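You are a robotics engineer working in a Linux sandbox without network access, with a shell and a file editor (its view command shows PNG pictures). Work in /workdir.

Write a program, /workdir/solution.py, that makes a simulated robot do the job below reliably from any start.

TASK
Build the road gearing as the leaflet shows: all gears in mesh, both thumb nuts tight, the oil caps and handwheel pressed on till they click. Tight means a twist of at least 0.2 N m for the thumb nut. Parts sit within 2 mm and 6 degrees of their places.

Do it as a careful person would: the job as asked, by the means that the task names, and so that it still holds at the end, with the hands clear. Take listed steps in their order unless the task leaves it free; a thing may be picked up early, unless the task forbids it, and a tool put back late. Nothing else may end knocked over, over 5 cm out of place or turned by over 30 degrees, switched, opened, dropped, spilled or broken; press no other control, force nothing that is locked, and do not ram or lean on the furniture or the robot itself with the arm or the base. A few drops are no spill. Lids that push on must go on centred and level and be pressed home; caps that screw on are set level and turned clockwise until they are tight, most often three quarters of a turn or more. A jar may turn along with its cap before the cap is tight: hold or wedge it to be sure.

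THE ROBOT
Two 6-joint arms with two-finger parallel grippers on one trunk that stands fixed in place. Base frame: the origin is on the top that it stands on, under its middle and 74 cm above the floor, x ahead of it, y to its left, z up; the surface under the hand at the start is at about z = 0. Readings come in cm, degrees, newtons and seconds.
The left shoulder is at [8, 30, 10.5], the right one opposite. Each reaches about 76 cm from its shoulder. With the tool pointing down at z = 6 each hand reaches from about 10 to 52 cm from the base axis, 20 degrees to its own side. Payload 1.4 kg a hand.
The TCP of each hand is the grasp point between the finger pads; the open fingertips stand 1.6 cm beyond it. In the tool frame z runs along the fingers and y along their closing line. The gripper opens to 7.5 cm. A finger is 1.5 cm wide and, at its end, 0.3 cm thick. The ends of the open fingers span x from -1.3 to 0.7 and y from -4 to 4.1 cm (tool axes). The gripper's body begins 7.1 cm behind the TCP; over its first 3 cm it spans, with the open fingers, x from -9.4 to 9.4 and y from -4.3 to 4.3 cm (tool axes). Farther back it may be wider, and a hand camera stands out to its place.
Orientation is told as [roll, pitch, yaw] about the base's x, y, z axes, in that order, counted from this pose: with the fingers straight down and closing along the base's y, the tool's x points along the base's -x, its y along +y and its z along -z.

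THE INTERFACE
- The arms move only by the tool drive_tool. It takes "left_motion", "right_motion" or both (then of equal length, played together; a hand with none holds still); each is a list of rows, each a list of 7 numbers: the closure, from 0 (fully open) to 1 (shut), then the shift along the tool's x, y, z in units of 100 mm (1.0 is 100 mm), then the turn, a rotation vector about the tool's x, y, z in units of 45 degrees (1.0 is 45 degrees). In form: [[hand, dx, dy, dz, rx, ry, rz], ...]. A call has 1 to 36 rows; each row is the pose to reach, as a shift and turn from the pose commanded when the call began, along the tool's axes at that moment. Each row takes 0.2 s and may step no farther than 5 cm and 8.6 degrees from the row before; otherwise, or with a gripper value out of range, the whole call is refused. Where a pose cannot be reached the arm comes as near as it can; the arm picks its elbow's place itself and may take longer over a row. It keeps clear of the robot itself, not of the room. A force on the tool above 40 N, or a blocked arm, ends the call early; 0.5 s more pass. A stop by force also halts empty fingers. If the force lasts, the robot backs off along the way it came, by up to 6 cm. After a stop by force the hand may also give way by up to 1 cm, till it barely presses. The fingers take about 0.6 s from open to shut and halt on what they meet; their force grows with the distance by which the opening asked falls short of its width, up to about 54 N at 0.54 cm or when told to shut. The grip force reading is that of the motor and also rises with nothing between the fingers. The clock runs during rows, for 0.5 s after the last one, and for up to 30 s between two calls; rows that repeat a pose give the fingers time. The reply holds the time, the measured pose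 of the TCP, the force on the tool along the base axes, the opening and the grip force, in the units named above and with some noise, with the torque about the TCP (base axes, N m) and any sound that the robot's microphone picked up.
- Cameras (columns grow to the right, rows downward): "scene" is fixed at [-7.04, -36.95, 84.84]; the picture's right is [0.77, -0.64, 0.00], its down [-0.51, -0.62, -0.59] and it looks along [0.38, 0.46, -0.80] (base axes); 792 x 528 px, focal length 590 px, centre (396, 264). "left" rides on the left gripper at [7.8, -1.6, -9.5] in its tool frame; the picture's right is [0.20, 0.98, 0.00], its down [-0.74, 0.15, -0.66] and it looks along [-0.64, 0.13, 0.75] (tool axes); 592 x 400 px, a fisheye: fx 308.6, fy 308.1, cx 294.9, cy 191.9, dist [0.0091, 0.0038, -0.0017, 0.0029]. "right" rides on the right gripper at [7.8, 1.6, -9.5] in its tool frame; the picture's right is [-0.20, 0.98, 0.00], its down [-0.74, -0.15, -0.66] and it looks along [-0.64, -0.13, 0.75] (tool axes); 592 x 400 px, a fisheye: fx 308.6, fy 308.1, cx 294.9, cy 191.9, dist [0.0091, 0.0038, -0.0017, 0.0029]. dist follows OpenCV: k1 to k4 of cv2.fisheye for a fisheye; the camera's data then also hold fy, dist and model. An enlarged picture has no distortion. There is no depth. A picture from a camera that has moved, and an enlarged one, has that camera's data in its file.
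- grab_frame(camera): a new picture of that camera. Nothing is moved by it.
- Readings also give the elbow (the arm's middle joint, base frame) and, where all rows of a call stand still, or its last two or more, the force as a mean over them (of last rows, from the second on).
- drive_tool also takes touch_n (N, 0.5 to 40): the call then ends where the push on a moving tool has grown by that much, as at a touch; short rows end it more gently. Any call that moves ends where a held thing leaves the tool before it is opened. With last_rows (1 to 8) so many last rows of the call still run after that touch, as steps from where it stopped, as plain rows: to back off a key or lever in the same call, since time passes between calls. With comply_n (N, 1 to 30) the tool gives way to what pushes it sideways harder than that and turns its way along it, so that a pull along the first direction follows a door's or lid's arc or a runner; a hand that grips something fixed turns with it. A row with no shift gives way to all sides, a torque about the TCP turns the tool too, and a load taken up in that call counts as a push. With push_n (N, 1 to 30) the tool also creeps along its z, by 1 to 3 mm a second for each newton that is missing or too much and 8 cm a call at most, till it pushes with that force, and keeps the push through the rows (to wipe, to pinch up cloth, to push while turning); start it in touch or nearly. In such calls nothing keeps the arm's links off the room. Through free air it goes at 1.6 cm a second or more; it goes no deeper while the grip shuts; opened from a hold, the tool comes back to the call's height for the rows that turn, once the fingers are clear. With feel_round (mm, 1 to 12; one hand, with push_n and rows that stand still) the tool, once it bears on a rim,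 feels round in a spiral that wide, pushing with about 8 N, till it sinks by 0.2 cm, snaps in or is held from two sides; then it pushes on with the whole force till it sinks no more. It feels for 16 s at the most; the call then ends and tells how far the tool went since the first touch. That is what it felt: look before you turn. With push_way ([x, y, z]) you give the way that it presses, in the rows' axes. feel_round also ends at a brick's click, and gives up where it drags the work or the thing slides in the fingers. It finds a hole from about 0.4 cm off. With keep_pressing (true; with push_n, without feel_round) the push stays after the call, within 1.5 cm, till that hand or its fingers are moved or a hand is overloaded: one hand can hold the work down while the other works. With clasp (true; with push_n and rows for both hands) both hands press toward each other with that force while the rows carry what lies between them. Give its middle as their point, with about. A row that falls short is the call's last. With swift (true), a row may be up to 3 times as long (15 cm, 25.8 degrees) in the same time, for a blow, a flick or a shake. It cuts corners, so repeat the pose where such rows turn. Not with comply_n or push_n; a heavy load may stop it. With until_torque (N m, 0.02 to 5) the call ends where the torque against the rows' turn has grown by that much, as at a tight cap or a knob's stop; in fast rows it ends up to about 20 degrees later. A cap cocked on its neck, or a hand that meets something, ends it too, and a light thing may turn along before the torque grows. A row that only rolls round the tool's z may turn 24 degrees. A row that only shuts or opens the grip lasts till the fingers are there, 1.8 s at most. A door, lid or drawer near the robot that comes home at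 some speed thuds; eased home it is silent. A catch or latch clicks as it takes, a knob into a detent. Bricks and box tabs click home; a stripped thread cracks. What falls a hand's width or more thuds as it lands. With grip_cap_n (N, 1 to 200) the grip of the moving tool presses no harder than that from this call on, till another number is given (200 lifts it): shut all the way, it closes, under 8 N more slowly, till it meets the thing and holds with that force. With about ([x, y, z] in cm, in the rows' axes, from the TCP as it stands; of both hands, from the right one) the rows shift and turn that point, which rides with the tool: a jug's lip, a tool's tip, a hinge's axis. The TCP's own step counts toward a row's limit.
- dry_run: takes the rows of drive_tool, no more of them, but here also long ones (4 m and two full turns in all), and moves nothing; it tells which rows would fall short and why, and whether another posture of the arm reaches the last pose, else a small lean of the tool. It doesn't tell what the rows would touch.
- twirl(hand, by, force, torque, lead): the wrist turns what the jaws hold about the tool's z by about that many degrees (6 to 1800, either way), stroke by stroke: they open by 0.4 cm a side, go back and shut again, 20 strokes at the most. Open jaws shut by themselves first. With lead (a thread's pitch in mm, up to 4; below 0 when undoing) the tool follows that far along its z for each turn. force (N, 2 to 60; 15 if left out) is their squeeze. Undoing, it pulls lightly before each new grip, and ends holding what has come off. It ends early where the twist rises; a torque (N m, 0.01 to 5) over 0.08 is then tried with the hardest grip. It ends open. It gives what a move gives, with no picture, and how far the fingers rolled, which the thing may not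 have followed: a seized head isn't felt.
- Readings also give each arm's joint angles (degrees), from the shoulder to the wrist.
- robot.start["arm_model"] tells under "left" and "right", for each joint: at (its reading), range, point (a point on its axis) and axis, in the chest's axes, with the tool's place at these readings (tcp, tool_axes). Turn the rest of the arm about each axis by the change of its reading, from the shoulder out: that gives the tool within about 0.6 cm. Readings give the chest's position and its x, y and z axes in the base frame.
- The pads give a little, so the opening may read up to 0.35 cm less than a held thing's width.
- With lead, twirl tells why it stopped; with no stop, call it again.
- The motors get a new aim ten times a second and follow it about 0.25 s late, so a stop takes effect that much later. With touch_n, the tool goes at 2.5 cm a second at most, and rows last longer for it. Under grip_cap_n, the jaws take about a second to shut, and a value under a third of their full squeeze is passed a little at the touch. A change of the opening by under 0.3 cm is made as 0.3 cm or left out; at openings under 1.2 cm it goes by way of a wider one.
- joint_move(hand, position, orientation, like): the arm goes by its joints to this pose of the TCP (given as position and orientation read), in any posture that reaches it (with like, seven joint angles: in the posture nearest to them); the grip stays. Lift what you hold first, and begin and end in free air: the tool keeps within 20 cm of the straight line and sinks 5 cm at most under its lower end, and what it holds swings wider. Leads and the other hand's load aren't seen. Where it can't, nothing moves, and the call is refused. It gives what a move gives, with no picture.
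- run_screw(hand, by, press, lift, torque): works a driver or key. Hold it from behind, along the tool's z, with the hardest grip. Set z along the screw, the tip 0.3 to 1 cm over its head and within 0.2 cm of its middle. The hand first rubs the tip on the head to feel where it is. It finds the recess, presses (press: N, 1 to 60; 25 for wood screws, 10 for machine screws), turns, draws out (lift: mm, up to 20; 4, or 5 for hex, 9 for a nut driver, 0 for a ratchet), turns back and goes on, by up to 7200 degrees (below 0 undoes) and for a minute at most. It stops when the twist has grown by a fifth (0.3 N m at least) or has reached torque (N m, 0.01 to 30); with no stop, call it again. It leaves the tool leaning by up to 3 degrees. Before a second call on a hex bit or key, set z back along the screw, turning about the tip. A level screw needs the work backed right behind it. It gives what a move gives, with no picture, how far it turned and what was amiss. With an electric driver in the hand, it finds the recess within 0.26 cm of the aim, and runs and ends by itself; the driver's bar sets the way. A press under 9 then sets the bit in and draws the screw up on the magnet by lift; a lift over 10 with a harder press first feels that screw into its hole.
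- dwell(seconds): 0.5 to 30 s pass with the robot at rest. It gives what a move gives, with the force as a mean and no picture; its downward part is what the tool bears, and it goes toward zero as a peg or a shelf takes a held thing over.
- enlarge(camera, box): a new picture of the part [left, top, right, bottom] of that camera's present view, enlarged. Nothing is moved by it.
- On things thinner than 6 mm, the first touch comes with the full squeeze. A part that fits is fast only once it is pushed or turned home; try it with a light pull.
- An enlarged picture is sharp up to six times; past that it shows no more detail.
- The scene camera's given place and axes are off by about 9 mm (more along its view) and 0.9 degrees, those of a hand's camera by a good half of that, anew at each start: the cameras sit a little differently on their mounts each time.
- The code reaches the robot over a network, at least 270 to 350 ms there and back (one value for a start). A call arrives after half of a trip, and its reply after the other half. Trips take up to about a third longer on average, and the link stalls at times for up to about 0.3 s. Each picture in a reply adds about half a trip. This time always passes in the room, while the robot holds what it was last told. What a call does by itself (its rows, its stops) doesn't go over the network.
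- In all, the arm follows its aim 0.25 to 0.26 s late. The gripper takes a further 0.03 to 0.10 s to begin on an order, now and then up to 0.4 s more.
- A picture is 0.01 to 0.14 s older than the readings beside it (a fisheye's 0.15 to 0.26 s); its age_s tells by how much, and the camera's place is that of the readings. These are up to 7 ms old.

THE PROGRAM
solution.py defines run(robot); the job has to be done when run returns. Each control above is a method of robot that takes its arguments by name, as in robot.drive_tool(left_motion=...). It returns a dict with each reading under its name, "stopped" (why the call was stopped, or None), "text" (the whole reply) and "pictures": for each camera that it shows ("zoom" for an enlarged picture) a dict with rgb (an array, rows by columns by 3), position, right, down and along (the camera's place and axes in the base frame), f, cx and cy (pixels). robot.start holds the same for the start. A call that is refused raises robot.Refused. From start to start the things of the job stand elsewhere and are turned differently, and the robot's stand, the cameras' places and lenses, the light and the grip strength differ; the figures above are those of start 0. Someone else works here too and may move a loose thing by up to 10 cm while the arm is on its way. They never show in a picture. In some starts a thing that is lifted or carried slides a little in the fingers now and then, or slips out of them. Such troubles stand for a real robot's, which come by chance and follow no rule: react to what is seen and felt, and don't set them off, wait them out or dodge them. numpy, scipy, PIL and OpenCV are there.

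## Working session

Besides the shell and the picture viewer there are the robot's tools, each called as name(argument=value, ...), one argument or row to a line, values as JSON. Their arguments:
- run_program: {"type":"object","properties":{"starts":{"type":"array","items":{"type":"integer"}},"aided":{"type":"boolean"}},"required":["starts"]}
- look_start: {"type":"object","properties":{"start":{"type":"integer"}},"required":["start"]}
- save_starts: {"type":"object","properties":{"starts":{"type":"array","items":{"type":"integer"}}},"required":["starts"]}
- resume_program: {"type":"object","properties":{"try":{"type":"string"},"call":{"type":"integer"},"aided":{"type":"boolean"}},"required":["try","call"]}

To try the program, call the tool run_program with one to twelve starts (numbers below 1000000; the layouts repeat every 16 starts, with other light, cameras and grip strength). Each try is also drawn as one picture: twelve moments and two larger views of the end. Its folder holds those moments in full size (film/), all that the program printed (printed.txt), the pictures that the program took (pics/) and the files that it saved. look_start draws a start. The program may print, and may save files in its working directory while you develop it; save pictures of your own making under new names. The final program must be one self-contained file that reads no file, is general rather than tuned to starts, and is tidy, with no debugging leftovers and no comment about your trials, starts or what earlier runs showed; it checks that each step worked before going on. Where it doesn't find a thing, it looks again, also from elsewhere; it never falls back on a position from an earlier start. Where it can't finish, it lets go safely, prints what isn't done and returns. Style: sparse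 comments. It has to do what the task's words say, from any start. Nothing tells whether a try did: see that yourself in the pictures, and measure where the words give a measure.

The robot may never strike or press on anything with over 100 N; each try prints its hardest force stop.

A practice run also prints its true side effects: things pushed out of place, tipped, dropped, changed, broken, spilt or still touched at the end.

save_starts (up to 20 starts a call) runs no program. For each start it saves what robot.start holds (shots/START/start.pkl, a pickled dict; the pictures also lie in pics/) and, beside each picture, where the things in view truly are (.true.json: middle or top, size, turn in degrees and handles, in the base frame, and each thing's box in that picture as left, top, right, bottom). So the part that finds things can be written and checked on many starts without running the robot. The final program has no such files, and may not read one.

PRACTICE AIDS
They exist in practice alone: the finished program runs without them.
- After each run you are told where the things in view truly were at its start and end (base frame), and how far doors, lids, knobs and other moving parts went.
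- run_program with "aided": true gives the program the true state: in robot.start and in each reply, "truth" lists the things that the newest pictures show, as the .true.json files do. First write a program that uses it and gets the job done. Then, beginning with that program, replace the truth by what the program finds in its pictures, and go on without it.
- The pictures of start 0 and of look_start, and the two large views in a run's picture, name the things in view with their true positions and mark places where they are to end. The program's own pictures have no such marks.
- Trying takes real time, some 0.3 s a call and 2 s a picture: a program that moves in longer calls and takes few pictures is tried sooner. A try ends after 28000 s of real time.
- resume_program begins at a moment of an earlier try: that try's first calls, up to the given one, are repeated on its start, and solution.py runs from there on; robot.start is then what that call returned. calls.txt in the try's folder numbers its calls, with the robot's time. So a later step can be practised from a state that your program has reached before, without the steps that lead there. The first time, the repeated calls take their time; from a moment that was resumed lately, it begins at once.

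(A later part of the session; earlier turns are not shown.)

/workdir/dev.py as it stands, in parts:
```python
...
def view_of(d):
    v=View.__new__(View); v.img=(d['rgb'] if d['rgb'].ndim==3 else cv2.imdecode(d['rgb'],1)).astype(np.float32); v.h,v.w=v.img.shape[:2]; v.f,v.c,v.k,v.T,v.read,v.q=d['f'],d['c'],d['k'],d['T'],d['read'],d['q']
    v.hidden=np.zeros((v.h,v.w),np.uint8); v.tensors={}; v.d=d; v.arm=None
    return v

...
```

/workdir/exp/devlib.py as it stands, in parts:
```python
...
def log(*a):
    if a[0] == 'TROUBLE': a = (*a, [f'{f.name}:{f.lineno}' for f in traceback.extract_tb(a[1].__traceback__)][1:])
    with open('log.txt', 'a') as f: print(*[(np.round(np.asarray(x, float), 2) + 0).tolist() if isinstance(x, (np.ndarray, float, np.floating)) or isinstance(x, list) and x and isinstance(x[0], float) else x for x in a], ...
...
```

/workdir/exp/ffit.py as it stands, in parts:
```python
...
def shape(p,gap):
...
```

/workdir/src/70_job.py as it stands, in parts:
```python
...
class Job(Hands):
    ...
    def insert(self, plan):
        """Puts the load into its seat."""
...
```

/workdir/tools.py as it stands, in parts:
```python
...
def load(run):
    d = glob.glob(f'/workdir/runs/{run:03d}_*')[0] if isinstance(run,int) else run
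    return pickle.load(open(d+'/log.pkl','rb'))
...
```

run_program(
  starts=[224,225,226,227,228,230,231,232],
)

```text
start 224: the program ran to its end; ended at 1590 s after 791 calls; force stops 0; side effects: none; picture: runs/029_start224/film.png
truly, at the start (base frame, cm): stub axle middle [34.5, -11.8, 3.7], turned -90.0 degrees; stub axle middle [34.5, -16.0, 3.7], turned -90.0 degrees; stub axle middle [34.5, -20.2, 3.7], turned -90.0 degrees; pinion shaft middle [55.7, -19.8, 4.1], turned 64.0 degrees; short spacer middle [32.8, -2.9, 0.5], turned 36.0 degrees; tall spacer middle [40.0, 39.3, 1.0], turned -167.0 degrees; double gear middle [22.1, 37.8, 1.6], turned 169.0 degrees; double gear middle [33.8, 31.3, 1.6], turned -95.0 degrees; final drive gear middle [44.0, 24.8, 1.1], turned -85.0 degrees; bearing bridge middle [36.5, 9.4, 1.9], turned -90.0 degrees; pillar middle [28.5, -12.5, 4.6], turned -90.0 degrees; pillar middle [28.5, -19.5, 4.6], turned -90.0 degrees; thumb nut middle [45.6, 12.7, 0.7], turned 88.0 degrees; thumb nut middle [42.0, 2.5, 0.7], turned -104.0 degrees; oil cap middle [16.7, -10.7, 0.9], turned -137.0 degrees; oil cap middle [12.7, -21.2, 0.9], turned 28.0 degrees
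truly, at the end (base frame, cm): pinion shaft middle [25.5, 17.7, 6.2], turned 104.0 degrees; double gear middle [25.5, 7.5, 6.2], turned 31.0 degrees; double gear middle [25.4, 12.6, 5.2], turned 109.0 degrees; final drive gear middle [25.4, 2.4, 6.7], turned 167.0 degrees; bearing bridge middle [25.5, 9.4, 9.2], turned -90.0 degrees; pillar middle [25.5, 22.0, 5.2], turned -30.0 degrees; pillar middle [25.5, -3.2, 5.2], turned 58.0 degrees; thumb nut middle [45.6, 12.7, 0.7], turned 88.0 degrees; thumb nut middle [42.0, 2.5, 0.7], turned -104.0 degrees; oil cap middle [16.7, -10.7, 0.9], turned -137.0 degrees; oil cap middle [12.7, -21.2, 0.9], turned 28.0 degrees; oil cap middle [17.6, -21.3, 0.9], turned 46.0 degrees; handwheel middle [42.7, -16.3, 2.9], turned -86.0 degrees; flywheel middle [26.5, 63.6, 6.1], turned 90.0 degrees; end cap middle [39.5, 64.8, 4.4], turned 90.0 degrees; spoke middle [22.6, -60.0, 1.8], turned -90.0 degrees
Stopped, as the bearing bridge is not to be found. Not done: bearing bridge, thumb nut, thumb nut, handwheel, oil cap, oil cap, oil cap

start 225: the program ran to its end; ended at 92 s after 42 calls; force stops 0; side effects: none; picture: runs/029_start225/film.png
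truly, at the start (base frame, cm): stub axle middle [34.5, -11.8, 3.7], turned -90.0 degrees; stub axle middle [34.5, -16.0, 3.7], turned -90.0 degrees; stub axle middle [34.5, -20.2, 3.7], turned -90.0 degrees; pinion shaft middle [9.2, -17.7, 4.1], turned 61.0 degrees; short spacer middle [10.3, 16.6, 0.5], turned 14.0 degrees; tall spacer middle [34.5, 46.7, 1.0], turned 71.0 degrees; double gear middle [30.4, 31.7, 1.6], turned -109.0 degrees; double gear middle [17.6, 33.1, 1.6], turned 12.0 degrees; final drive gear middle [42.7, 26.0, 1.1], turned -103.0 degrees; bearing bridge middle [39.9, 6.4, 1.5], turned -108.0 degrees; pillar middle [28.5, -12.5, 4.6], turned -90.0 degrees; pillar middle [28.5, -19.5, 4.6], turned -90.0 degrees; thumb nut middle [43.1, 7.0, 0.7], turned -92.0 degrees; thumb nut middle [39.4, -27.6, 0.7], turned 155.0 degrees; oil cap middle [24.7, -29.8, 0.9], turned -40.0 degrees; oil cap middle [30.9, -28.5, 0.9], turned -169.0 degrees
truly, at the end (base frame, cm): stub axle middle [34.5, -11.8, 3.7], turned -90.0 degrees; stub axle middle [34.5, -16.0, 3.7], turned -90.0 degrees; stub axle middle [34.5, -20.2, 3.7], turned -90.0 degrees; pinion shaft middle [9.2, -17.7, 4.1], turned 61.0 degrees; short spacer middle [10.3, 16.6, 0.5], turned 14.0 degrees; tall spacer middle [34.5, 46.7, 1.0], turned 71.0 degrees; double gear middle [30.4, 31.7, 1.6], turned -109.0 degrees; double gear middle [17.6, 33.1, 1.6], turned 12.0 degrees; final drive gear middle [42.7, 26.0, 1.1], turned -103.0 degrees; bearing bridge middle [39.9, 6.4, 1.5], turned -108.0 degrees; pillar middle [28.5, -12.5, 4.6], turned -90.0 degrees; pillar middle [28.5, -19.5, 4.6], turned -90.0 degrees; thumb nut middle [43.1, 7.0, 0.7], turned -92.0 degrees; thumb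 nut middle [39.4, -27.6, 0.7], turned 155.0 degrees; oil cap middle [24.7, -29.8, 0.9], turned -40.0 degrees; oil cap middle [30.9, -28.5, 0.9], turned -169.0 degrees
Stopped, as the bed is not to be seen. Not done: pinion shaft, stub axle, stub axle, stub axle, short spacer, tall spacer, double gear, double gear, final drive gear, pillar, pillar, bearing bridge, thumb nut, thumb nut, handwheel, oil cap, oil cap, oil cap

start 226: the program ran to its end; ended at 2271 s after 1132 calls; force stops 0; side effects: none; picture: runs/029_start226/film.png
truly, at the start (base frame, cm): stub axle middle [34.5, -11.8, 3.7], turned -90.0 degrees; stub axle middle [34.5, -16.0, 3.7], turned -90.0 degrees; stub axle middle [34.5, -20.2, 3.7], turned -90.0 degrees; pinion shaft middle [24.5, -27.8, 4.1], turned -153.0 degrees; short spacer middle [43.7, 9.4, 0.5], turned -33.0 degrees; tall spacer middle [44.9, 21.2, 1.0], turned 1.0 degrees; double gear middle [20.4, 38.0, 1.6], turned 101.0 degrees; double gear middle [30.7, 48.0, 1.6], turned 86.0 degrees; final drive gear middle [33.0, 32.1, 1.1], turned -102.0 degrees; bearing bridge middle [36.5, 9.4, 1.9], turned -90.0 degrees; pillar middle [28.5, -12.5, 4.6], turned -90.0 degrees; pillar middle [28.5, -19.5, 4.6], turned -90.0 degrees; thumb nut middle [13.1, 7.4, 0.7], turned -59.0 degrees; oil cap middle [34.4, -28.8, 0.9], turned 65.0 degrees; oil cap middle [49.6, -14.2, 0.9], turned 4.0 degrees; oil cap middle [16.7, -23.0, 0.9], turned -40.0 degrees
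truly, at the end (base frame, cm): pinion shaft middle [25.5, 17.7, 6.2], turned -150.0 degrees; double gear middle [25.5, 12.6, 5.2], turned 76.0 degrees; double gear middle [25.4, 7.4, 6.2], turned 44.0 degrees; final drive gear middle [25.5, 2.3, 6.7], turned -109.0 degrees; bearing bridge middle [25.5, 9.4, 8.5], turned -90.0 degrees; pillar middle [25.5, 22.0, 5.2], turned -31.0 degrees; pillar middle [25.5, -3.2, 5.2], turned -15.0 degrees; thumb nut middle [25.5, 22.0, 9.3], turned -169.0 degrees; thumb nut middle [25.5, -3.2, 9.3], turned -50.0 degrees; oil cap middle [25.5, 12.5, 9.7], turned -43.0 degrees; oil cap middle [25.5, 7.4, 9.7], turned -37.0 degrees; oil cap middle [25.5, 2.3, 9.7], turned 168.0 degrees; handwheel middle [25.5, 17.7, 10.1], turned -112.0 degrees; flywheel middle [26.5, 63.6, 6.1], turned 90.0 degrees; spoke middle [22.6, -60.0, 1.8], turned -90.0 degrees; end cap middle [39.5, 64.8, 4.4], turned 90.0 degrees

start 227: the program ran to its end; ended at 1340 s after 664 calls; force stops 0; side effects: none; picture: runs/029_start227/film.png
truly, at the start (base frame, cm): stub axle middle [34.5, -11.8, 3.7], turned -90.0 degrees; stub axle middle [34.5, -16.0, 3.7], turned -90.0 degrees; stub axle middle [34.5, -20.2, 3.7], turned -90.0 degrees; pinion shaft middle [43.9, 9.8, 4.1], turned 146.0 degrees; short spacer middle [8.8, 11.2, 0.5], turned 35.0 degrees; tall spacer middle [24.3, 30.1, 1.0], turned 127.0 degrees; double gear middle [14.5, 39.1, 1.6], turned 175.0 degrees; double gear middle [41.4, 34.1, 1.6], turned -156.0 degrees; final drive gear middle [15.8, 21.0, 1.1], turned -41.0 degrees; bearing bridge middle [36.5, 9.4, 1.9], turned -90.0 degrees; pillar middle [28.5, -12.5, 4.6], turned -90.0 degrees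; pillar middle [28.5, -19.5, 4.6], turned -90.0 degrees; thumb nut middle [49.7, -20.5, 0.7], turned 109.0 degrees; thumb nut middle [12.0, -1.6, 0.7], turned 132.0 degrees; oil cap middle [46.5, -2.4, 0.9], turned 166.0 degrees; oil cap middle [34.7, -28.8, 0.9], turned 101.0 degrees
truly, at the end (base frame, cm): stub axle middle [25.5, 7.4, 5.3], turned -31.0 degrees; stub axle middle [25.5, 12.5, 5.3], turned 165.0 degrees; pinion shaft middle [25.5, 17.7, 6.2], turned 134.0 degrees; double gear middle [25.5, 7.4, 6.2], turned 118.0 degrees; double gear middle [25.6, 12.5, 5.2], turned 84.0 degrees; final drive gear middle [25.5, 2.3, 6.7], turned -101.0 degrees; bearing bridge middle [25.5, 9.4, 8.9], turned -90.0 degrees; pillar middle [25.5, 22.0, 5.2], turned -30.0 degrees; pillar middle [25.6, -3.2, 5.2], turned -15.0 degrees; thumb nut middle [49.7, -20.5, 0.7], turned 109.0 degrees; thumb nut middle [12.0, -1.6, 0.7], turned 132.0 degrees; oil cap middle [46.5, -2.4, 0.9], turned 166.0 degrees; oil cap middle [34.7, -28.8, 0.9], turned 101.0 degrees; oil cap middle [47.4, -15.0, 0.9], turned 115.0 degrees; handwheel middle [40.4, -18.4, 2.9], turned -90.0 degrees; end cap middle [39.5, 64.8, 4.4], turned 90.0 degrees
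Stopped, as the bearing bridge is not to be found. Not done: bearing bridge, thumb nut, thumb nut, handwheel, oil cap, oil cap, oil cap

start 228: the program ran to its end; ended at 2126 s after 981 calls; force stops 0; side effects: none; picture: runs/029_start228/film.png
truly, at the start (base frame, cm): stub axle middle [34.5, -21.8, 3.7], turned -90.0 degrees; stub axle middle [34.5, -26.0, 3.7], turned -90.0 degrees; stub axle middle [34.5, -30.2, 3.7], turned -90.0 degrees; pinion shaft middle [48.5, -37.0, 4.1], turned 177.0 degrees; short spacer middle [42.1, 11.5, 0.5], turned 158.0 degrees; tall spacer middle [23.6, -18.5, 1.0], turned -4.0 degrees; double gear middle [11.8, 16.5, 1.6], turned 51.0 degrees; double gear middle [33.7, 22.7, 1.6], turned 109.0 degrees; final drive gear middle [44.4, 19.5, 1.1], turned -100.0 degrees; bearing bridge middle [36.5, -0.6, 1.9], turned -90.0 degrees; pillar middle [28.5, -22.5, 4.6], turned -90.0 degrees; pillar middle [28.5, -29.5, 4.6], turned -90.0 degrees; thumb nut middle [13.2, -1.5, 0.7], turned -68.0 degrees; thumb nut middle [15.1, -22.1, 0.7], turned -16.0 degrees; oil cap middle [34.0, -17.1, 0.9], turned 3.0 degrees; oil cap middle [13.3, -29.6, 0.9], turned -10.0 degrees
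truly, at the end (base frame, cm): double gear middle [25.5, -2.6, 6.2], turned -115.0 degrees; double gear middle [25.4, 2.5, 5.2], turned 89.0 degrees; final drive gear middle [25.4, -7.7, 6.7], turned -106.0 degrees; bearing bridge middle [25.5, -0.6, 8.5], turned -90.0 degrees; pillar middle [25.6, -13.2, 5.2], turned 61.0 degrees; thumb nut middle [25.5, 12.0, 9.3], turned 90.0 degrees; thumb nut middle [25.5, -13.2, 9.3], turned -25.0 degrees; oil cap middle [25.5, 2.6, 9.7], turned -70.0 degrees; oil cap middle [25.5, -7.7, 9.7], turned -33.0 degrees; oil cap middle [25.5, -2.6, 9.7], turned 126.0 degrees; handwheel middle [25.5, 7.7, 10.1], turned 25.0 degrees; spoke middle [22.6, -70.0, 1.8], turned -90.0 degrees; spoke middle [19.0, -70.0, 1.8], turned -90.0 degrees; spoke middle [15.4, -70.0, 1.8], turned -90.0 degrees; spoke middle [11.8, -70.0, 1.8], turned -90.0 degrees; spoke middle [8.2, -70.0, 1.8], turned -90.0 degrees

start 230: the program ran to its end; ended at 1886 s after 965 calls; force stops 0; side effects: none; picture: runs/029_start230/film.png
truly, at the start (base frame, cm): stub axle middle [34.5, -21.8, 3.7], turned -90.0 degrees; stub axle middle [34.5, -26.0, 3.7], turned -90.0 degrees; stub axle middle [34.5, -30.2, 3.7], turned -90.0 degrees; pinion shaft middle [11.6, -14.7, 1.3], turned 71.0 degrees; short spacer middle [43.5, 4.1, 0.5], turned -10.0 degrees; tall spacer middle [15.7, -10.2, 1.0], turned -113.0 degrees; double gear middle [20.1, 29.1, 1.6], turned 71.0 degrees; double gear middle [30.8, 33.4, 1.6], turned -10.0 degrees; final drive gear middle [42.4, 24.6, 1.1], turned -100.0 degrees; bearing bridge middle [34.5, 4.3, 1.6], turned 81.0 degrees; pillar middle [28.5, -22.5, 4.6], turned -90.0 degrees; pillar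 middle [28.5, -29.5, 4.6], turned -90.0 degrees; thumb nut middle [7.1, 7.0, 0.7], turned 60.0 degrees; thumb nut middle [45.9, -6.0, 0.7], turned -87.0 degrees; oil cap middle [34.9, -17.5, 0.9], turned -152.0 degrees; oil cap middle [53.5, -24.6, 0.9], turned -14.0 degrees
truly, at the end (base frame, cm): stub axle middle [25.5, -7.7, 5.3], turned -89.0 degrees; stub axle middle [25.5, -2.6, 5.3], turned 44.0 degrees; stub axle middle [25.5, 2.6, 5.3], turned -2.0 degrees; pinion shaft middle [25.5, 7.7, 6.2], turned 93.0 degrees; double gear middle [25.5, -2.5, 6.2], turned 68.0 degrees; double gear middle [25.5, 2.5, 5.2], turned -40.0 degrees; final drive gear middle [25.4, -7.6, 6.7], turned 175.0 degrees; bearing bridge middle [15.8, 11.6, 1.2], turned -122.0 degrees; pillar middle [25.5, -13.2, 5.2], turned 61.0 degrees; pillar middle [25.5, 12.1, 5.2], turned -64.0 degrees; thumb nut middle [2.3, 7.7, 0.7], turned 67.0 degrees; thumb nut middle [45.9, -6.0, 0.7], turned -87.0 degrees; oil cap middle [34.9, -17.5, 0.9], turned -152.0 degrees; oil cap middle [53.5, -24.6, 0.9], turned -14.0 degrees; oil cap middle [19.0, -0.6, 0.8], turned 148.0 degrees; handwheel middle [39.5, -28.0, 2.9], turned -101.0 degrees
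Stopped, as the bearing bridge is not to be found. Not done: bearing bridge, thumb nut, thumb nut, handwheel, oil cap, oil cap, oil cap

start 231: the program ran to its end; ended at 2129 s after 1072 calls; force stops 0; side effects: none; picture: runs/029_start231/film.png
truly, at the start (base frame, cm): stub axle middle [34.5, -11.8, 3.7], turned -90.0 degrees; stub axle middle [34.5, -16.0, 3.7], turned -90.0 degrees; stub axle middle [34.5, -20.2, 3.7], turned -90.0 degrees; pinion shaft middle [20.7, -29.1, 4.1], turned 114.0 degrees; short spacer middle [45.1, -1.6, 0.5], turned -45.0 degrees; tall spacer middle [27.4, 28.4, 1.0], turned 154.0 degrees; double gear middle [20.5, 40.9, 1.6], turned -89.0 degrees; double gear middle [31.3, 38.7, 1.6], turned -123.0 degrees; final drive gear middle [44.9, 30.2, 1.1], turned -80.0 degrees; bearing bridge middle [36.5, 9.4, 1.9], turned -90.0 degrees; pillar middle [28.5, -12.5, 4.6], turned -90.0 degrees; pillar middle [28.5, -19.5, 4.6], turned -90.0 degrees; thumb nut middle [46.1, 13.8, 0.7], turned 121.0 degrees; thumb nut middle [40.5, -0.7, 0.7], turned 80.0 degrees; oil cap middle [43.6, 7.2, 0.9], turned -26.0 degrees; oil cap middle [42.9, 0.0, 0.8], turned -24.0 degrees
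truly, at the end (base frame, cm): pinion shaft middle [25.5, 17.7, 6.2], turned -135.0 degrees; double gear middle [25.5, 12.6, 5.2], turned 147.0 degrees; double gear middle [25.4, 7.4, 6.2], turned 105.0 degrees; final drive gear middle [25.5, 2.4, 6.7], turned -83.0 degrees; bearing bridge middle [25.5, 9.4, 8.5], turned -90.0 degrees; pillar middle [25.5, 22.0, 5.2], turned -31.0 degrees; pillar middle [25.5, -3.2, 5.2], turned -15.0 degrees; thumb nut middle [25.5, 22.0, 9.3], turned 143.0 degrees; thumb nut middle [25.5, -3.2, 9.3], turned -141.0 degrees; oil cap middle [25.5, 7.4, 9.7], turned -140.0 degrees; oil cap middle [25.5, 12.5, 9.7], turned 170.0 degrees; oil cap middle [25.5, 2.3, 9.7], turned 146.0 degrees; handwheel middle [25.5, 17.7, 10.1], turned 21.0 degrees; flywheel middle [26.5, 63.6, 6.1], turned 90.0 degrees; spoke middle [22.6, -60.0, 1.8], turned -90.0 degrees; end cap middle [39.5, 64.8, 4.4], turned 90.0 degrees

start 232: the program ran to its end; ended at 1425 s after 773 calls; force stops 0; side effects: none; picture: runs/029_start232/film.png
truly, at the start (base frame, cm): stub axle middle [34.5, -11.8, 3.7], turned -90.0 degrees; stub axle middle [34.5, -16.0, 3.7], turned -90.0 degrees; stub axle middle [34.5, -20.2, 3.7], turned -90.0 degrees; pinion shaft middle [9.0, 3.7, 4.1], turned 133.0 degrees; short spacer middle [52.0, -14.7, 0.5], turned 30.0 degrees; tall spacer middle [26.9, 35.5, 1.0], turned 177.0 degrees; double gear middle [7.8, 13.9, 1.6], turned 30.0 degrees; double gear middle [40.3, 44.6, 1.6], turned 87.0 degrees; final drive gear middle [38.8, 29.5, 1.1], turned 163.0 degrees; bearing bridge middle [36.5, 9.4, 1.9], turned -90.0 degrees; pillar middle [28.5, -12.5, 4.6], turned -90.0 degrees; pillar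 middle [28.5, -19.5, 4.6], turned -90.0 degrees; thumb nut middle [27.2, 30.3, 0.7], turned -69.0 degrees; thumb nut middle [47.6, -26.4, 0.7], turned 16.0 degrees; oil cap middle [33.4, -8.7, 0.9], turned -126.0 degrees; oil cap middle [43.1, -28.3, 0.9], turned -74.0 degrees
truly, at the end (base frame, cm): stub axle middle [25.5, 2.3, 5.3], turned -134.0 degrees; stub axle middle [25.5, 7.4, 5.3], turned -60.0 degrees; stub axle middle [25.5, 12.6, 5.3], turned 50.0 degrees; pinion shaft middle [25.5, 17.7, 6.2], turned -149.0 degrees; double gear middle [25.5, 12.6, 5.2], turned -91.0 degrees; double gear middle [25.5, 7.5, 6.2], turned -140.0 degrees; final drive gear middle [25.5, 2.3, 6.7], turned 20.0 degrees; bearing bridge middle [33.0, 8.8, 1.2], turned -87.0 degrees; pillar middle [25.5, 21.9, 5.2], turned -30.0 degrees; pillar middle [25.5, -3.2, 5.2], turned 61.0 degrees; thumb nut middle [27.2, 30.3, 0.7], turned -69.0 degrees; thumb nut middle [47.6, -26.4, 0.7], turned 16.0 degrees; oil cap middle [33.4, -8.7, 0.9], turned -126.0 degrees; oil cap middle [43.1, -28.3, 0.9], turned -74.0 degrees; oil cap middle [17.6, -18.8, 0.9], turned -99.0 degrees; handwheel middle [40.2, -15.4, 2.9], turned -88.0 degrees
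Stopped, as the bearing bridge is not to be found. Not done: bearing bridge, thumb nut, thumb nut, handwheel, oil cap, oil cap, oil cap
```

```bash
cd /workdir; head -12 runs/029_start225/log.txt | cut -c1-150; for s in 224 227; do echo "=== $s"; ./lt 029_start$s 11 48 140; done
```

```text
station [0.72, 0.5]
station [0.3, 0.29]
station [0.52, 0.52]
station [0.27, 0.27]
station [0.52, 0.52]
FAILED Traceback (most recent call last):
  File "solution.py", line 2792, in build
    self.survey()
    ~~~~~~~~~~~^^
  File "solution.py", line 1824, in survey
    raise Trouble('the bed is not to be seen')
<run_path>.Trouble: the bed is not to be seen
=== 224
CHECKPOINT 11 call 444 t 839.0 real 602
   #185 look
  look [0.64] [-0.13, 0.2, -0.36]
MOUNT bearing bridge 0.0 left cost 0.12 from [10.78, -0.03, 1.66] to [0.0, 0.0, 7.8] slant [0.69, 0.0] t 842.6
   #186 look
  look [0.58] [0.15, -0.17, -0.35]
  descent [-0.03, -0.03, 0.07] F [-0.1, 0.5, 0.4]
  gap 2.4 of 2.4 force 54.1 [-0.4, -0.2, 0.2]
   #188 hold
  hold 0.45 foot [-0.01, -0.01, -0.09] turn [-0.05, 0.31, 0.31]
  at [[-0.11, -0.03, -0.09], [-0.09, -0.03, -0.02]]
  at [[0.0, -0.01, -0.05], [0.0, -0.01, 0.0]]
  stopped: row 11 (left hand): the force on the tool changed by as much as was asked [0.7, -2.8, 1.9]
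  lower [0.06, -0.13, 0.46] F [0.7, -2.8, 1.9] M [0.04, 0.03, 0.02]
  stopped: row 6 (left hand): the force on the tool changed by as much as was asked [-0.3, -1.0, -0.1]
  lower [0.04, -0.12, 0.45] F [-0.3, -1.0, -0.1] M [0.28, 0.06, 0.04]
  stopped: row 8 (left hand): the force on the tool changed by as much as was asked [-0.6, 1.2, -1.6]
  lower [0.09, -0.09, 0.45] F [-0.6, 1.2, -1.6] M [0.22, 0.03, 0.0]
  lower [0.08, -0.12, 0.42] F [0.6, -1.5, 7.4] M [0.07, 0.01, 0.0]
  lower [0.1, -0.1, 0.4] F [0.1, -2.6, 9.1] M [0.16, 0.06, 0.02]
   #192 placed
  placed [-0.02, -0.03, 0.5] tilt 0.73 0.49
   #194 placed
  placed [0.03, -0.13, 0.7] tilt 0.48 0.42
TROUBLE the bearing bridge is not in its place
   #195 look
  look [0.5] [0.15, 0.16, 0.02]
MOUNT bearing bridge 0.0 left cost 1.56 from [0.43, -0.36, 6.97] to [0.0, 0.0, 7.8] slant [7.98, 6.0] t 921.9
   #196 look
  look [0.26] [-0.44, -0.57, 0.14]
TROUBLE the bearing bridge is not where it was
sweep [-23.5, -1.75, 0.0] ['bearing bridge']
sweep [-15.0, 34.25, 0.0] ['bearing bridge']
sweep [32.5, 24.5, 0.0] ['bearing bridge']
sweep [0.75, -50.25, 0.0] ['bearing bridge']
sweep [21.25, 4.5, 0.0] ['bearing bridge']
sweep [27.0, -5.75, 0.0] ['bearing bridge']
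sweep [5.75, -60.5, 0.0] ['bearing bridge']
sweep [-23.5, 27.25, 0.0] ['bearing bridge']
sweep [26.75, 18.0, 0.0] ['bearing bridge']
sweep [21.0, -24.75, 0.0] ['bearing bridge']
sweep [-25.5, -42.75, 0.0] ['bearing bridge']
sweep [27.0, -5.75, 0.0] ['bearing bridge']
sweep [26.75, 17.75, 0.0] ['bearing bridge']
sweep [-23.5, 27.75, 0.0] ['bearing bridge']
TROUBLE the bearing bridge is not to be found
sweep [-23.5, -1.75, 0.0] ['bearing bridge']
sweep [2.0, 17.75, 0.0] ['bearing bridge']
=== 227
CHECKPOINT 11 call 388 t 694.6 real 507
   #197 look
  look [0.63] [0.23, 0.1, -0.09]
MOUNT bearing bridge 0.0 left cost 0.22 from [11.1, -0.05, 1.77] to [0.0, 0.0, 7.8] slant [4.79, 0.0] t 699.5
   #198 look
  look [0.54] [-0.2, 0.04, -0.21]
  descent [-0.12, -0.01, 0.09] F [0.7, -0.5, 0.6]
  gap 2.41 of 2.4 force 54.1 [0.9, -1.1, 0.8]
   #200 hold
  hold 0.47 foot [0.07, -0.04, 0.15] turn [0.14, 0.13, 0.54]
  at [[0.05, -0.04, 0.11], [0.04, -0.04, 0.19]]
  stopped: row 13 (left hand): the force on the tool changed by as much as was asked [0.4, 0.1, 0.1]
  lower [-0.08, 0.19, 0.22] F [0.4, 0.1, 0.1] M [-0.12, -0.02, -0.01]
   #203 placed
  placed [0.08, -0.06, 0.22] tilt 2.16 0.52
   #205 placed
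  placed [0.08, 0.0, 0.45] tilt 0.24 0.38
TROUBLE the bearing bridge is not in its place
   #206 look
  look [0.52] [-0.1, 0.12, -0.29]
MOUNT bearing bridge 0.0 left cost 0.69 from [0.16, -0.18, 6.96] to [0.0, 0.0, 7.8] slant [1.64, 0.0] t 759.5
   #207 look
  look [0.31] [-0.08, -0.51, 0.29]
TROUBLE the bearing bridge is not where it was
sweep [-11.25, 29.5, 0.0] ['bearing bridge']
sweep [-20.25, -31.25, 0.0] ['bearing bridge']
sweep [-23.5, 33.25, 0.0] ['bearing bridge']
sweep [-20.75, -47.75, 0.0] ['bearing bridge']
sweep [-13.25, 43.25, 0.0] ['bearing bridge']
sweep [33.25, 19.75, 0.0] ['bearing bridge']
sweep [26.75, 1.0, 0.0] ['bearing bridge']
sweep [-25.75, -43.25, 0.0] ['bearing bridge']
sweep [-11.5, 24.5, 0.0] ['bearing bridge']
sweep [25.75, -30.5, 0.0] ['bearing bridge']
sweep [-20.5, -31.25, 0.0] ['bearing bridge']
sweep [33.75, -59.75, 0.0] ['bearing bridge']
sweep [-19.0, -46.75, 0.0] ['bearing bridge']
sweep [26.75, 1.0, 0.0] ['bearing bridge']
TROUBLE the bearing bridge is not to be found
sweep [-11.25, 29.5, 0.0] ['bearing bridge']
sweep [-20.25, -31.25, 0.0] ['bearing bridge']
sweep [-23.75, 33.0, 0.0] ['bearing bridge']
sweep [-20.75, -47.75, 0.0] ['bearing bridge']
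sweep [-13.25, 43.25, 0.0] ['bearing bridge']
sweep [33.25, 19.75, 0.0] ['bearing bridge']
sweep [26.75, 1.0, 0.0] ['bearing bridge']
sweep [-25.75, -43.25, 0.0] ['bearing bridge']
sweep [-11.75, 24.0, 0.0] ['bearing bridge']
```

```bash
cd /workdir && for s in 230 232; do echo "=== $s"; ./lt 029_start$s 11 400 140 | grep -v "^sweep" | head -50; done
```

```text
=== 230
CHECKPOINT 11 call 574 t 1128.9 real 868
   #277 look
  look [0.47] [0.75, 0.74, -0.02]
RELAY bearing bridge 0.0 left cost 7.4 from [8.9, 4.67, 1.25] to [-7.0, 20.0, 0.0] slant [3.99, 6.0] t 1134.2
   #278 look
  look [0.6] [0.04, 0.05, -0.3]
  descent [-0.02, 0.0, 0.06] F [-0.3, 0.3, 0.4]
  gap 2.37 of 2.4 force 59.3 [0.5, -2.1, 1.3]
   #279 hold
  hold 0.59 foot [-0.07, -0.01, -0.06] turn [0.16, 0.21, -0.18]
  stopped: row 6 (left hand): the force on the tool changed by as much as was asked [-0.3, -0.4, -0.5]
  lower [-0.06, 0.08, -0.13] F [-0.3, -0.4, -0.5] M [0.06, 0.06, -0.02]
   #280 look
  look [0.64] [-0.23, 0.3, -0.18]
MOUNT bearing bridge 0.0 left cost 3.76 from [-7.37, 20.23, 0.62] to [0.0, 0.0, 7.8] slant [9.95, 0.0] t 1181.1
   #281 look
  look [0.59] [0.09, -0.01, -0.3]
  descent [0.02, -0.05, 0.07] F [0.7, 0.8, -0.4]
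  gap 2.37 of 2.4 force 58.3 [-1.0, -1.7, 1.3]
  stopped: row 9 (left hand): the held thing left the tool [0.1, -0.1, -0.8]
TROUBLE the bearing bridge slipped out of the fingers
   #294 look
  look [0.53] [-0.1, -0.34, -0.56]
RELAY bearing bridge 0.0 left cost 9.65 from [-15.92, 11.55, 1.43] to [2.0, 41.0, 0.0] slant [18.12, 12.0] t 1236.2
   #295 look
  look [0.29] [0.29, 0.17, -0.34]
TROUBLE the bearing bridge is not where it was
   #331 look
  look [0.54] [0.37, 0.25, -0.31]
MOUNT bearing bridge 0.0 left cost 1.63 from [-13.24, 15.13, 1.55] to [0.0, 0.0, 7.8] slant [14.57, 6.0] t 1290.2
   #332 look
  look [0.33] [-0.21, -0.27, -0.38]
  descent [0.08, 0.03, 0.14] F [0.9, 0.2, 1.1]
  gap 2.4 of 2.4 force 58.9 [-0.3, 1.1, 2.2]
  stopped: row 5 (left hand): the held thing left the tool [-1.0, 0.5, -1.5]
TROUBLE the bearing bridge slipped out of the fingers
   #348 look
  look [0.3] [0.06, 0.05, 0.09]
TROUBLE the bearing bridge is not where it was
TROUBLE the bearing bridge is not to be found
TROUBLE the bearing bridge is not to be found
TROUBLE the bearing bridge is not to be found
=== 232
CHECKPOINT 11 call 447 t 781.9 real 565
   #167 look
  look [0.63] [0.21, -0.13, -0.33]
MOUNT bearing bridge 0.0 left cost 0.13 from [11.15, -0.29, 1.67] to [0.0, 0.0, 7.8] slant [0.57, 0.0] t 787.9
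   #168 look
  look [0.59] [-0.25, -0.01, -0.41]
  descent [-0.04, 0.14, -0.03] F [-1.3, 0.8, -0.5]
  gap 2.39 of 2.4 force 60.4 [0.8, 0.1, 1.4]
  stopped: row 5 (left hand): the held thing left the tool [1.8, -1.6, 0.7]
TROUBLE the bearing bridge slipped out of the fingers
   #171 look
  look [0.29] [0.02, 0.1, -0.05]
TROUBLE the bearing bridge is not where it was
TROUBLE the bearing bridge is not to be found
TROUBLE the bearing bridge is not to be found
TROUBLE the bearing bridge is not to be found
TROUBLE the bearing bridge is not to be found
```

```bash
cd /workdir && cat show; cat > exp/b9.py <<'EOF'
import sys; sys.path.insert(0,'exp')
from rs import *
ims=[]
for r,ks in [a.split(':') for a in sys.argv[1:]]:
    L=pickle.load(open(f'runs/{r}/log.pkl','rb'))
    for k in map(int,ks.split(',')):
        d=L[k]; v=view_of(d); im=np.ascontiguousarray(v.img[...,::-1].astype(np.uint8))
        im=cv2.resize(im,(888,600),interpolation=cv2.INTER_CUBIC); cv2.putText(im,f'{r} {k} {d["tag"]}',(5,20),0,.6,(0,255,255),2); ims.append(im)
cv2.imwrite('v/a.png',np.vstack([np.hstack(ims[k:k+2]+[np.zeros_like(ims[0])]*(2-len(ims[k:k+2]))) for k in range(0,len(ims),2)]))
EOF
./py exp/b9.py 029_start224:194,195 029_start227:205,206
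```

```text
#!/bin/bash
# ./show RUNDIR "1 2 3" [cols] [size]
cd /workdir; ./py -c "
from dev import *
show('/workdir/runs/$1',[int(x) for x in '$2'.split()],'a',${3:-4},${4:-440})"
```

View /workdir/v/a.png

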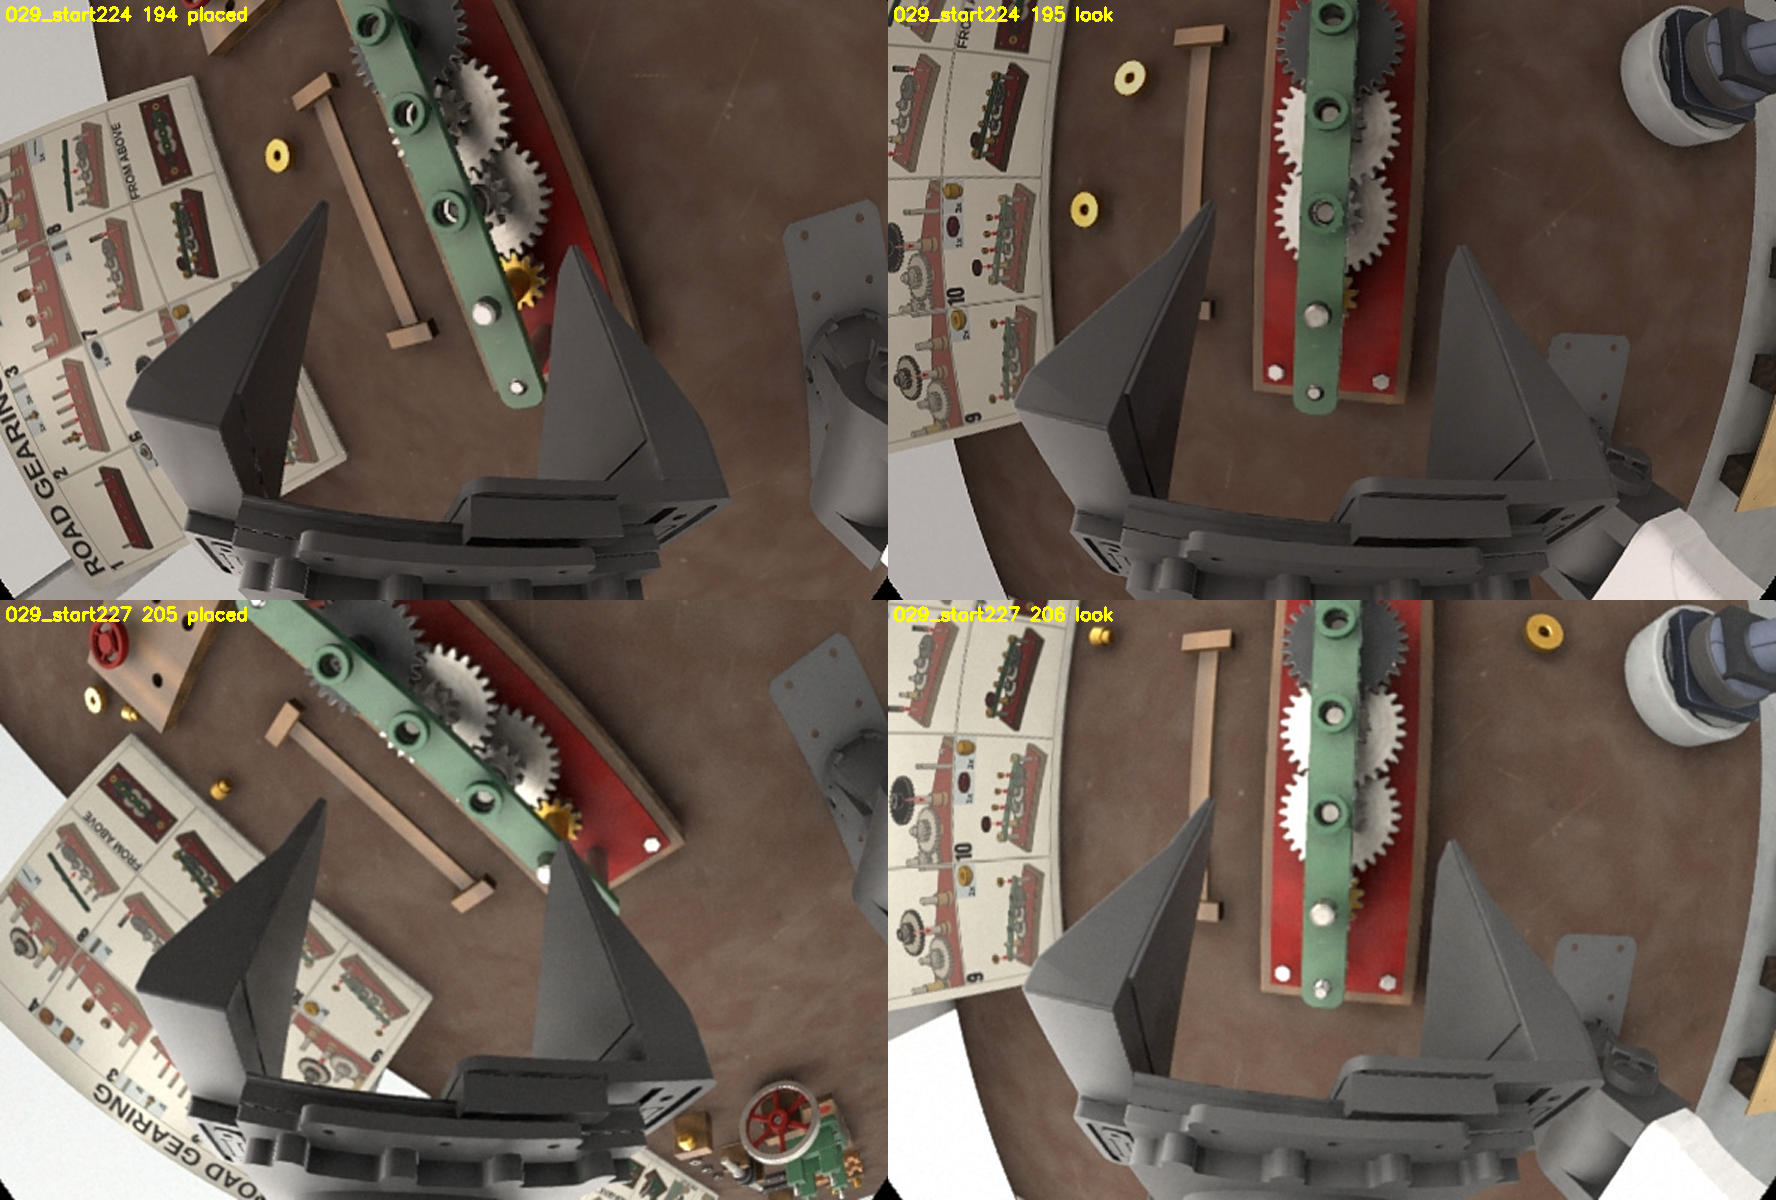

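```bash
cd /workdir && for r in runs/0{17,22,23,25,28,29}_*; do echo -n "${r#runs/}: "; awk '/^CHECKPOINT 11 /{p=1} /^CHECKPOINT 12 /{exit} p' $r/log.txt | awk '/^MOUNT/{m=1} m' | grep -E "^  (lower|placed)|TROUBLE" | head -9 | sed -E 's/  lower \[[^,]*, [^,]*, ([^]]*)\] F \[[^,]*, [^,]*, ([^]]*)\].*/L\1(\2)/; s/  placed \[[^,]*, [^,]*, ([^]]*)\] tilt ([^ ]*) .*/P\1\/\2/; s/TROUBLE the bearing bridge (.{12}).*/T:\1/' | tr '\n' ' '; echo; done
```

```text
017_start0: L1.97(-0.5) L1.95(3.4) L1.93(-0.6) L1.91(0.4) L1.92(-0.6) L1.92(-0.5) L1.53(-1.2) L1.52(-1.2) L1.52(-2.0) 
017_start2: L1.55(-2.0) L1.05(-0.9) L1.02(-0.7) L-0.13(-0.2) P-0.13/0.62 
017_start3: 
017_start7: 
022_start0: L0.95(1.0) L0.74(-2.9) L0.69(-0.8) L0.64(-2.8) L0.63(1.3) L0.62(-1.6) L-0.26(1.7) P-0.06/0.82 
022_start10: L0.43(1.1) L0.42(-3.6) P-0.12/0.66 
022_start6: 
022_start7: L0.54(0.5) L0.54(-1.3) L0.52(-0.5) L-0.14(1.6) P-0.15/0.93 
023_start10: L-0.05(-1.9) P-0.12/1.03 
023_start3: L0.28(-0.2) P-0.13/0.53 
023_start6: 
023_start7: L1.0(-1.0) L0.25(-3.9) P-0.2/1.07 
025_start1: L1.91(0.3) L1.86(-0.2) L0.6(-2.0) L-0.16(0.1) P-0.18/0.65 
025_start11: L-0.12(-3.3) P-0.1/0.34 
025_start14: 
025_start15: L0.52(1.0) L0.25(-2.2) P0.18/0.81 
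028_start210: L1.39(-0.9) L1.0(-2.0) L0.97(-2.7) L-0.2(-0.2) P-0.42/1.43 P-0.19/1.02 
028_start212: L2.04(1.3) L2.01(-1.2) L1.14(-2.4) L1.02(-1.9) L0.93(-1.9) L0.93(-1.1) L0.86(-1.8) L0.81(-0.8) L0.79(0.3) 
028_start213: L0.01(-2.0) P-0.13/0.85 
028_start216: L0.88(0.0) L0.87(-2.6) L0.83(0.0) L0.67(-2.3) L-0.29(-0.4) P-0.21/1.22 
028_start217: L0.54(0.8) L0.48(8.2) L0.56(-2.6) L-0.17(-1.3) P-0.17/1.04 
028_start220: L1.92(2.0) L1.91(-0.8) L1.91(-0.6) L1.91(-1.3) L1.91(-1.6) L1.91(-0.6) L1.49(-2.3) L0.7(-1.5) L0.38(-2.0) 
028_start221: 
028_start222: L0.27(-0.7) P-0.19/1.04 
029_start224: L0.46(1.9) L0.45(-0.1) L0.45(-1.6) L0.42(7.4) L0.4(9.1) P0.5/0.73 P0.7/0.48 T:is not in it T:is not where 
029_start225: 
029_start226: L2.0(0.8) L1.83(-0.2) L1.83(-1.3) L1.83(-0.4) L1.83(-0.5) L1.83(-1.0) L1.82(-1.7) L1.8(-1.2) L1.81(0.0) 
029_start227: L0.22(0.1) P0.22/2.16 P0.45/0.24 T:is not in it T:is not where T:is not to be T:is not to be T:is not to be T:is not to be 
029_start228: L0.91(0.1) L-0.31(1.7) P-0.1/0.38 
029_start230: T:slipped out  T:is not where T:slipped out  T:is not where T:is not to be T:is not to be T:is not to be 
029_start231: L2.58(-1.6) L2.58(-0.2) L2.58(-1.5) L2.57(-2.0) L2.62(-1.5) L2.58(-2.8) L2.58(-0.2) L2.57(-1.9) L2.6(-1.8) 
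029_start232: T:slipped out  T:is not where T:is not to be T:is not to be T:is not to be T:is not to be 
```

```bash
cd /workdir && ls runs/029_start225/pics | grep png; ./py - <<'EOF'
import glob,cv2,numpy as np
fs=[f for f in sorted(glob.glob('runs/029_start225/pics/*.png')) if 'left' not in f and 'right' not in f][:9]
ims=[]
for f in fs:
    im=cv2.imread(f); k=min(594/im.shape[1],396/im.shape[0]); im=cv2.resize(im,None,fx=k,fy=k,interpolation=cv2.INTER_AREA); o=np.zeros((396,594,3),np.uint8); o[:im.shape[0],:im.shape[1]]=im[:396,:594]; cv2.putText(o,f[-14:],(5,20),0,.6,(0,255,255),2); ims.append(o)
cv2.imwrite('v/a.png',np.vstack([np.hstack(ims[k:k+3]+[np.zeros_like(ims[0])]*(3-len(ims[k:k+3]))) for k in range(0,len(ims),3)]))
EOF
cat src/40_bed.py; grep -h "^station" runs/02[2-9]*/log.txt | tr '\n' ' '
```

```text
000_left.png
000_right.png
000_scene.png
007_scene.png
008_zoom.png
015_scene.png
016_zoom.png
023_scene.png
024_zoom.png
031_scene.png
037_scene.png
043_scene.png
044_zoom.png
050_scene.png
051_zoom.png
# ---------------------------------------------------------------- the bed

PLATE = np.array([4.585, 14.95, 2.6])
BUSH_Y = 0.495 + 5.1 * np.array([1.5, 0.5, -0.5, -1.5])
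BUSH_TOP = PLATE[2] + 0.99
STUD_Y, STUD_TOP = (12.46, -12.66), 9.54
BOLTS = grid([-3.587, 3.587], [-13.95, 13.95], [PLATE[2] + 0.39])


def redness(c):
    return (c[..., 0] - c[..., 1]) / (c.sum(-1) + 30)


def bed_contour(view, fine=True):
    def contour(T):
        X, N = [], []
        for normal, n in ((EX, 70), (-EX, 70), (EY, 26), (-EY, 26)):
            along = np.abs(normal[[1, 0, 2]])
            X.append((normal + EZ + np.linspace(-0.96, 0.96, n)[:, None] * along) * PLATE)
            N.append(np.tile(normal, (n, 1)))
        rim = sum(map(len, X))
        if fine:
            for centres, r, n in ((grid([0], BUSH_Y, [BUSH_TOP]), 1.185, 28), (BOLTS, 0.528, 18)):
                X += [c + r * ring(around(n)) for c in centres]
                N += [ring(around(n))] * len(centres)
        X, N = np.concatenate(X), np.concatenate(N)
        c = Contour(X, np.cross(EZ, N))
        M = inv(view.T) @ T
        uv, n = image_normals(view, M, c)
        side = ((view.pixels(apply(M, X - 0.45 * EZ)) - uv) * n).sum(1)
        plate = np.arange(len(X)) < rim
        mix = np.where(plate[:, None], np.where((side[:, None] > 0) & fine, EX, EX - 1.3 * EY), EY)
        keep = ~plate | (side < 0.2) | (side > 1.5) | (not fine)
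        plate = plate[keep]

        def check(v, found, normal, seen):
            inner, outer = v.sample(found - 2.5 * normal), v.sample(found + 2.5 * normal)
            return np.where(plate[seen], (redness(inner) > 0.15) & (redness(v.sample(found - 6 * normal)) > 0.15)
                            & (outer[:, 0] > 1.05 * outer[:, 2]), redness(outer) > 0.1)
        return Contour(X[keep], c.D[keep], mix[keep], check)
    return contour


def sight_bed(view, cov, reaches, T=np.eye(4), rough=8):
    """The view's true pose by the bed plate, which seems to be near T; cov is of a twist in the camera's frame."""
    start, coarse = view.T, [r for r in reaches if r > rough]
    T = refine(view, T, start, cov, bed_contour(view, False), coarse).T
    fit = refine(view, T, start, cov, bed_contour(view), reaches[len(coarse):], prior=np.eye(4), noise=0.7)
    fit.T = inv(fit.T) @ start
    return fit


station [0.97, 0.7] station [0.8, 0.47] station [0.97, 0.7] station [0.96, 0.68] station [0.8, 0.48] station [0.99, 0.68] station [0.97, 0.7] station [0.96, 0.68] station [0.99, 0.72] station [0.99, 0.69] station [0.97, 0.69] station [0.79, 0.52] station [0.99, 0.72] station [0.97, 0.7] station [0.97, 0.69] station [0.98, 0.71] station [0.99, 0.72] station [0.97, 0.7] station [0.97, 0.63] station [0.99, 0.7] station [0.88, 0.62] station [0.99, 0.61] station [0.95, 0.7] station [0.97, 0.71] station [0.97, 0.68] station [0.72, 0.5] station [0.3, 0.29] station [0.52, 0.52] station [0.27, 0.27] station [0.52, 0.52] station [0.95, 0.68] station [1.0, 0.73] station [0.97, 0.71] station [0.96, 0.68] station [0.98, 0.66] station [1.0, 0.73] 
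```

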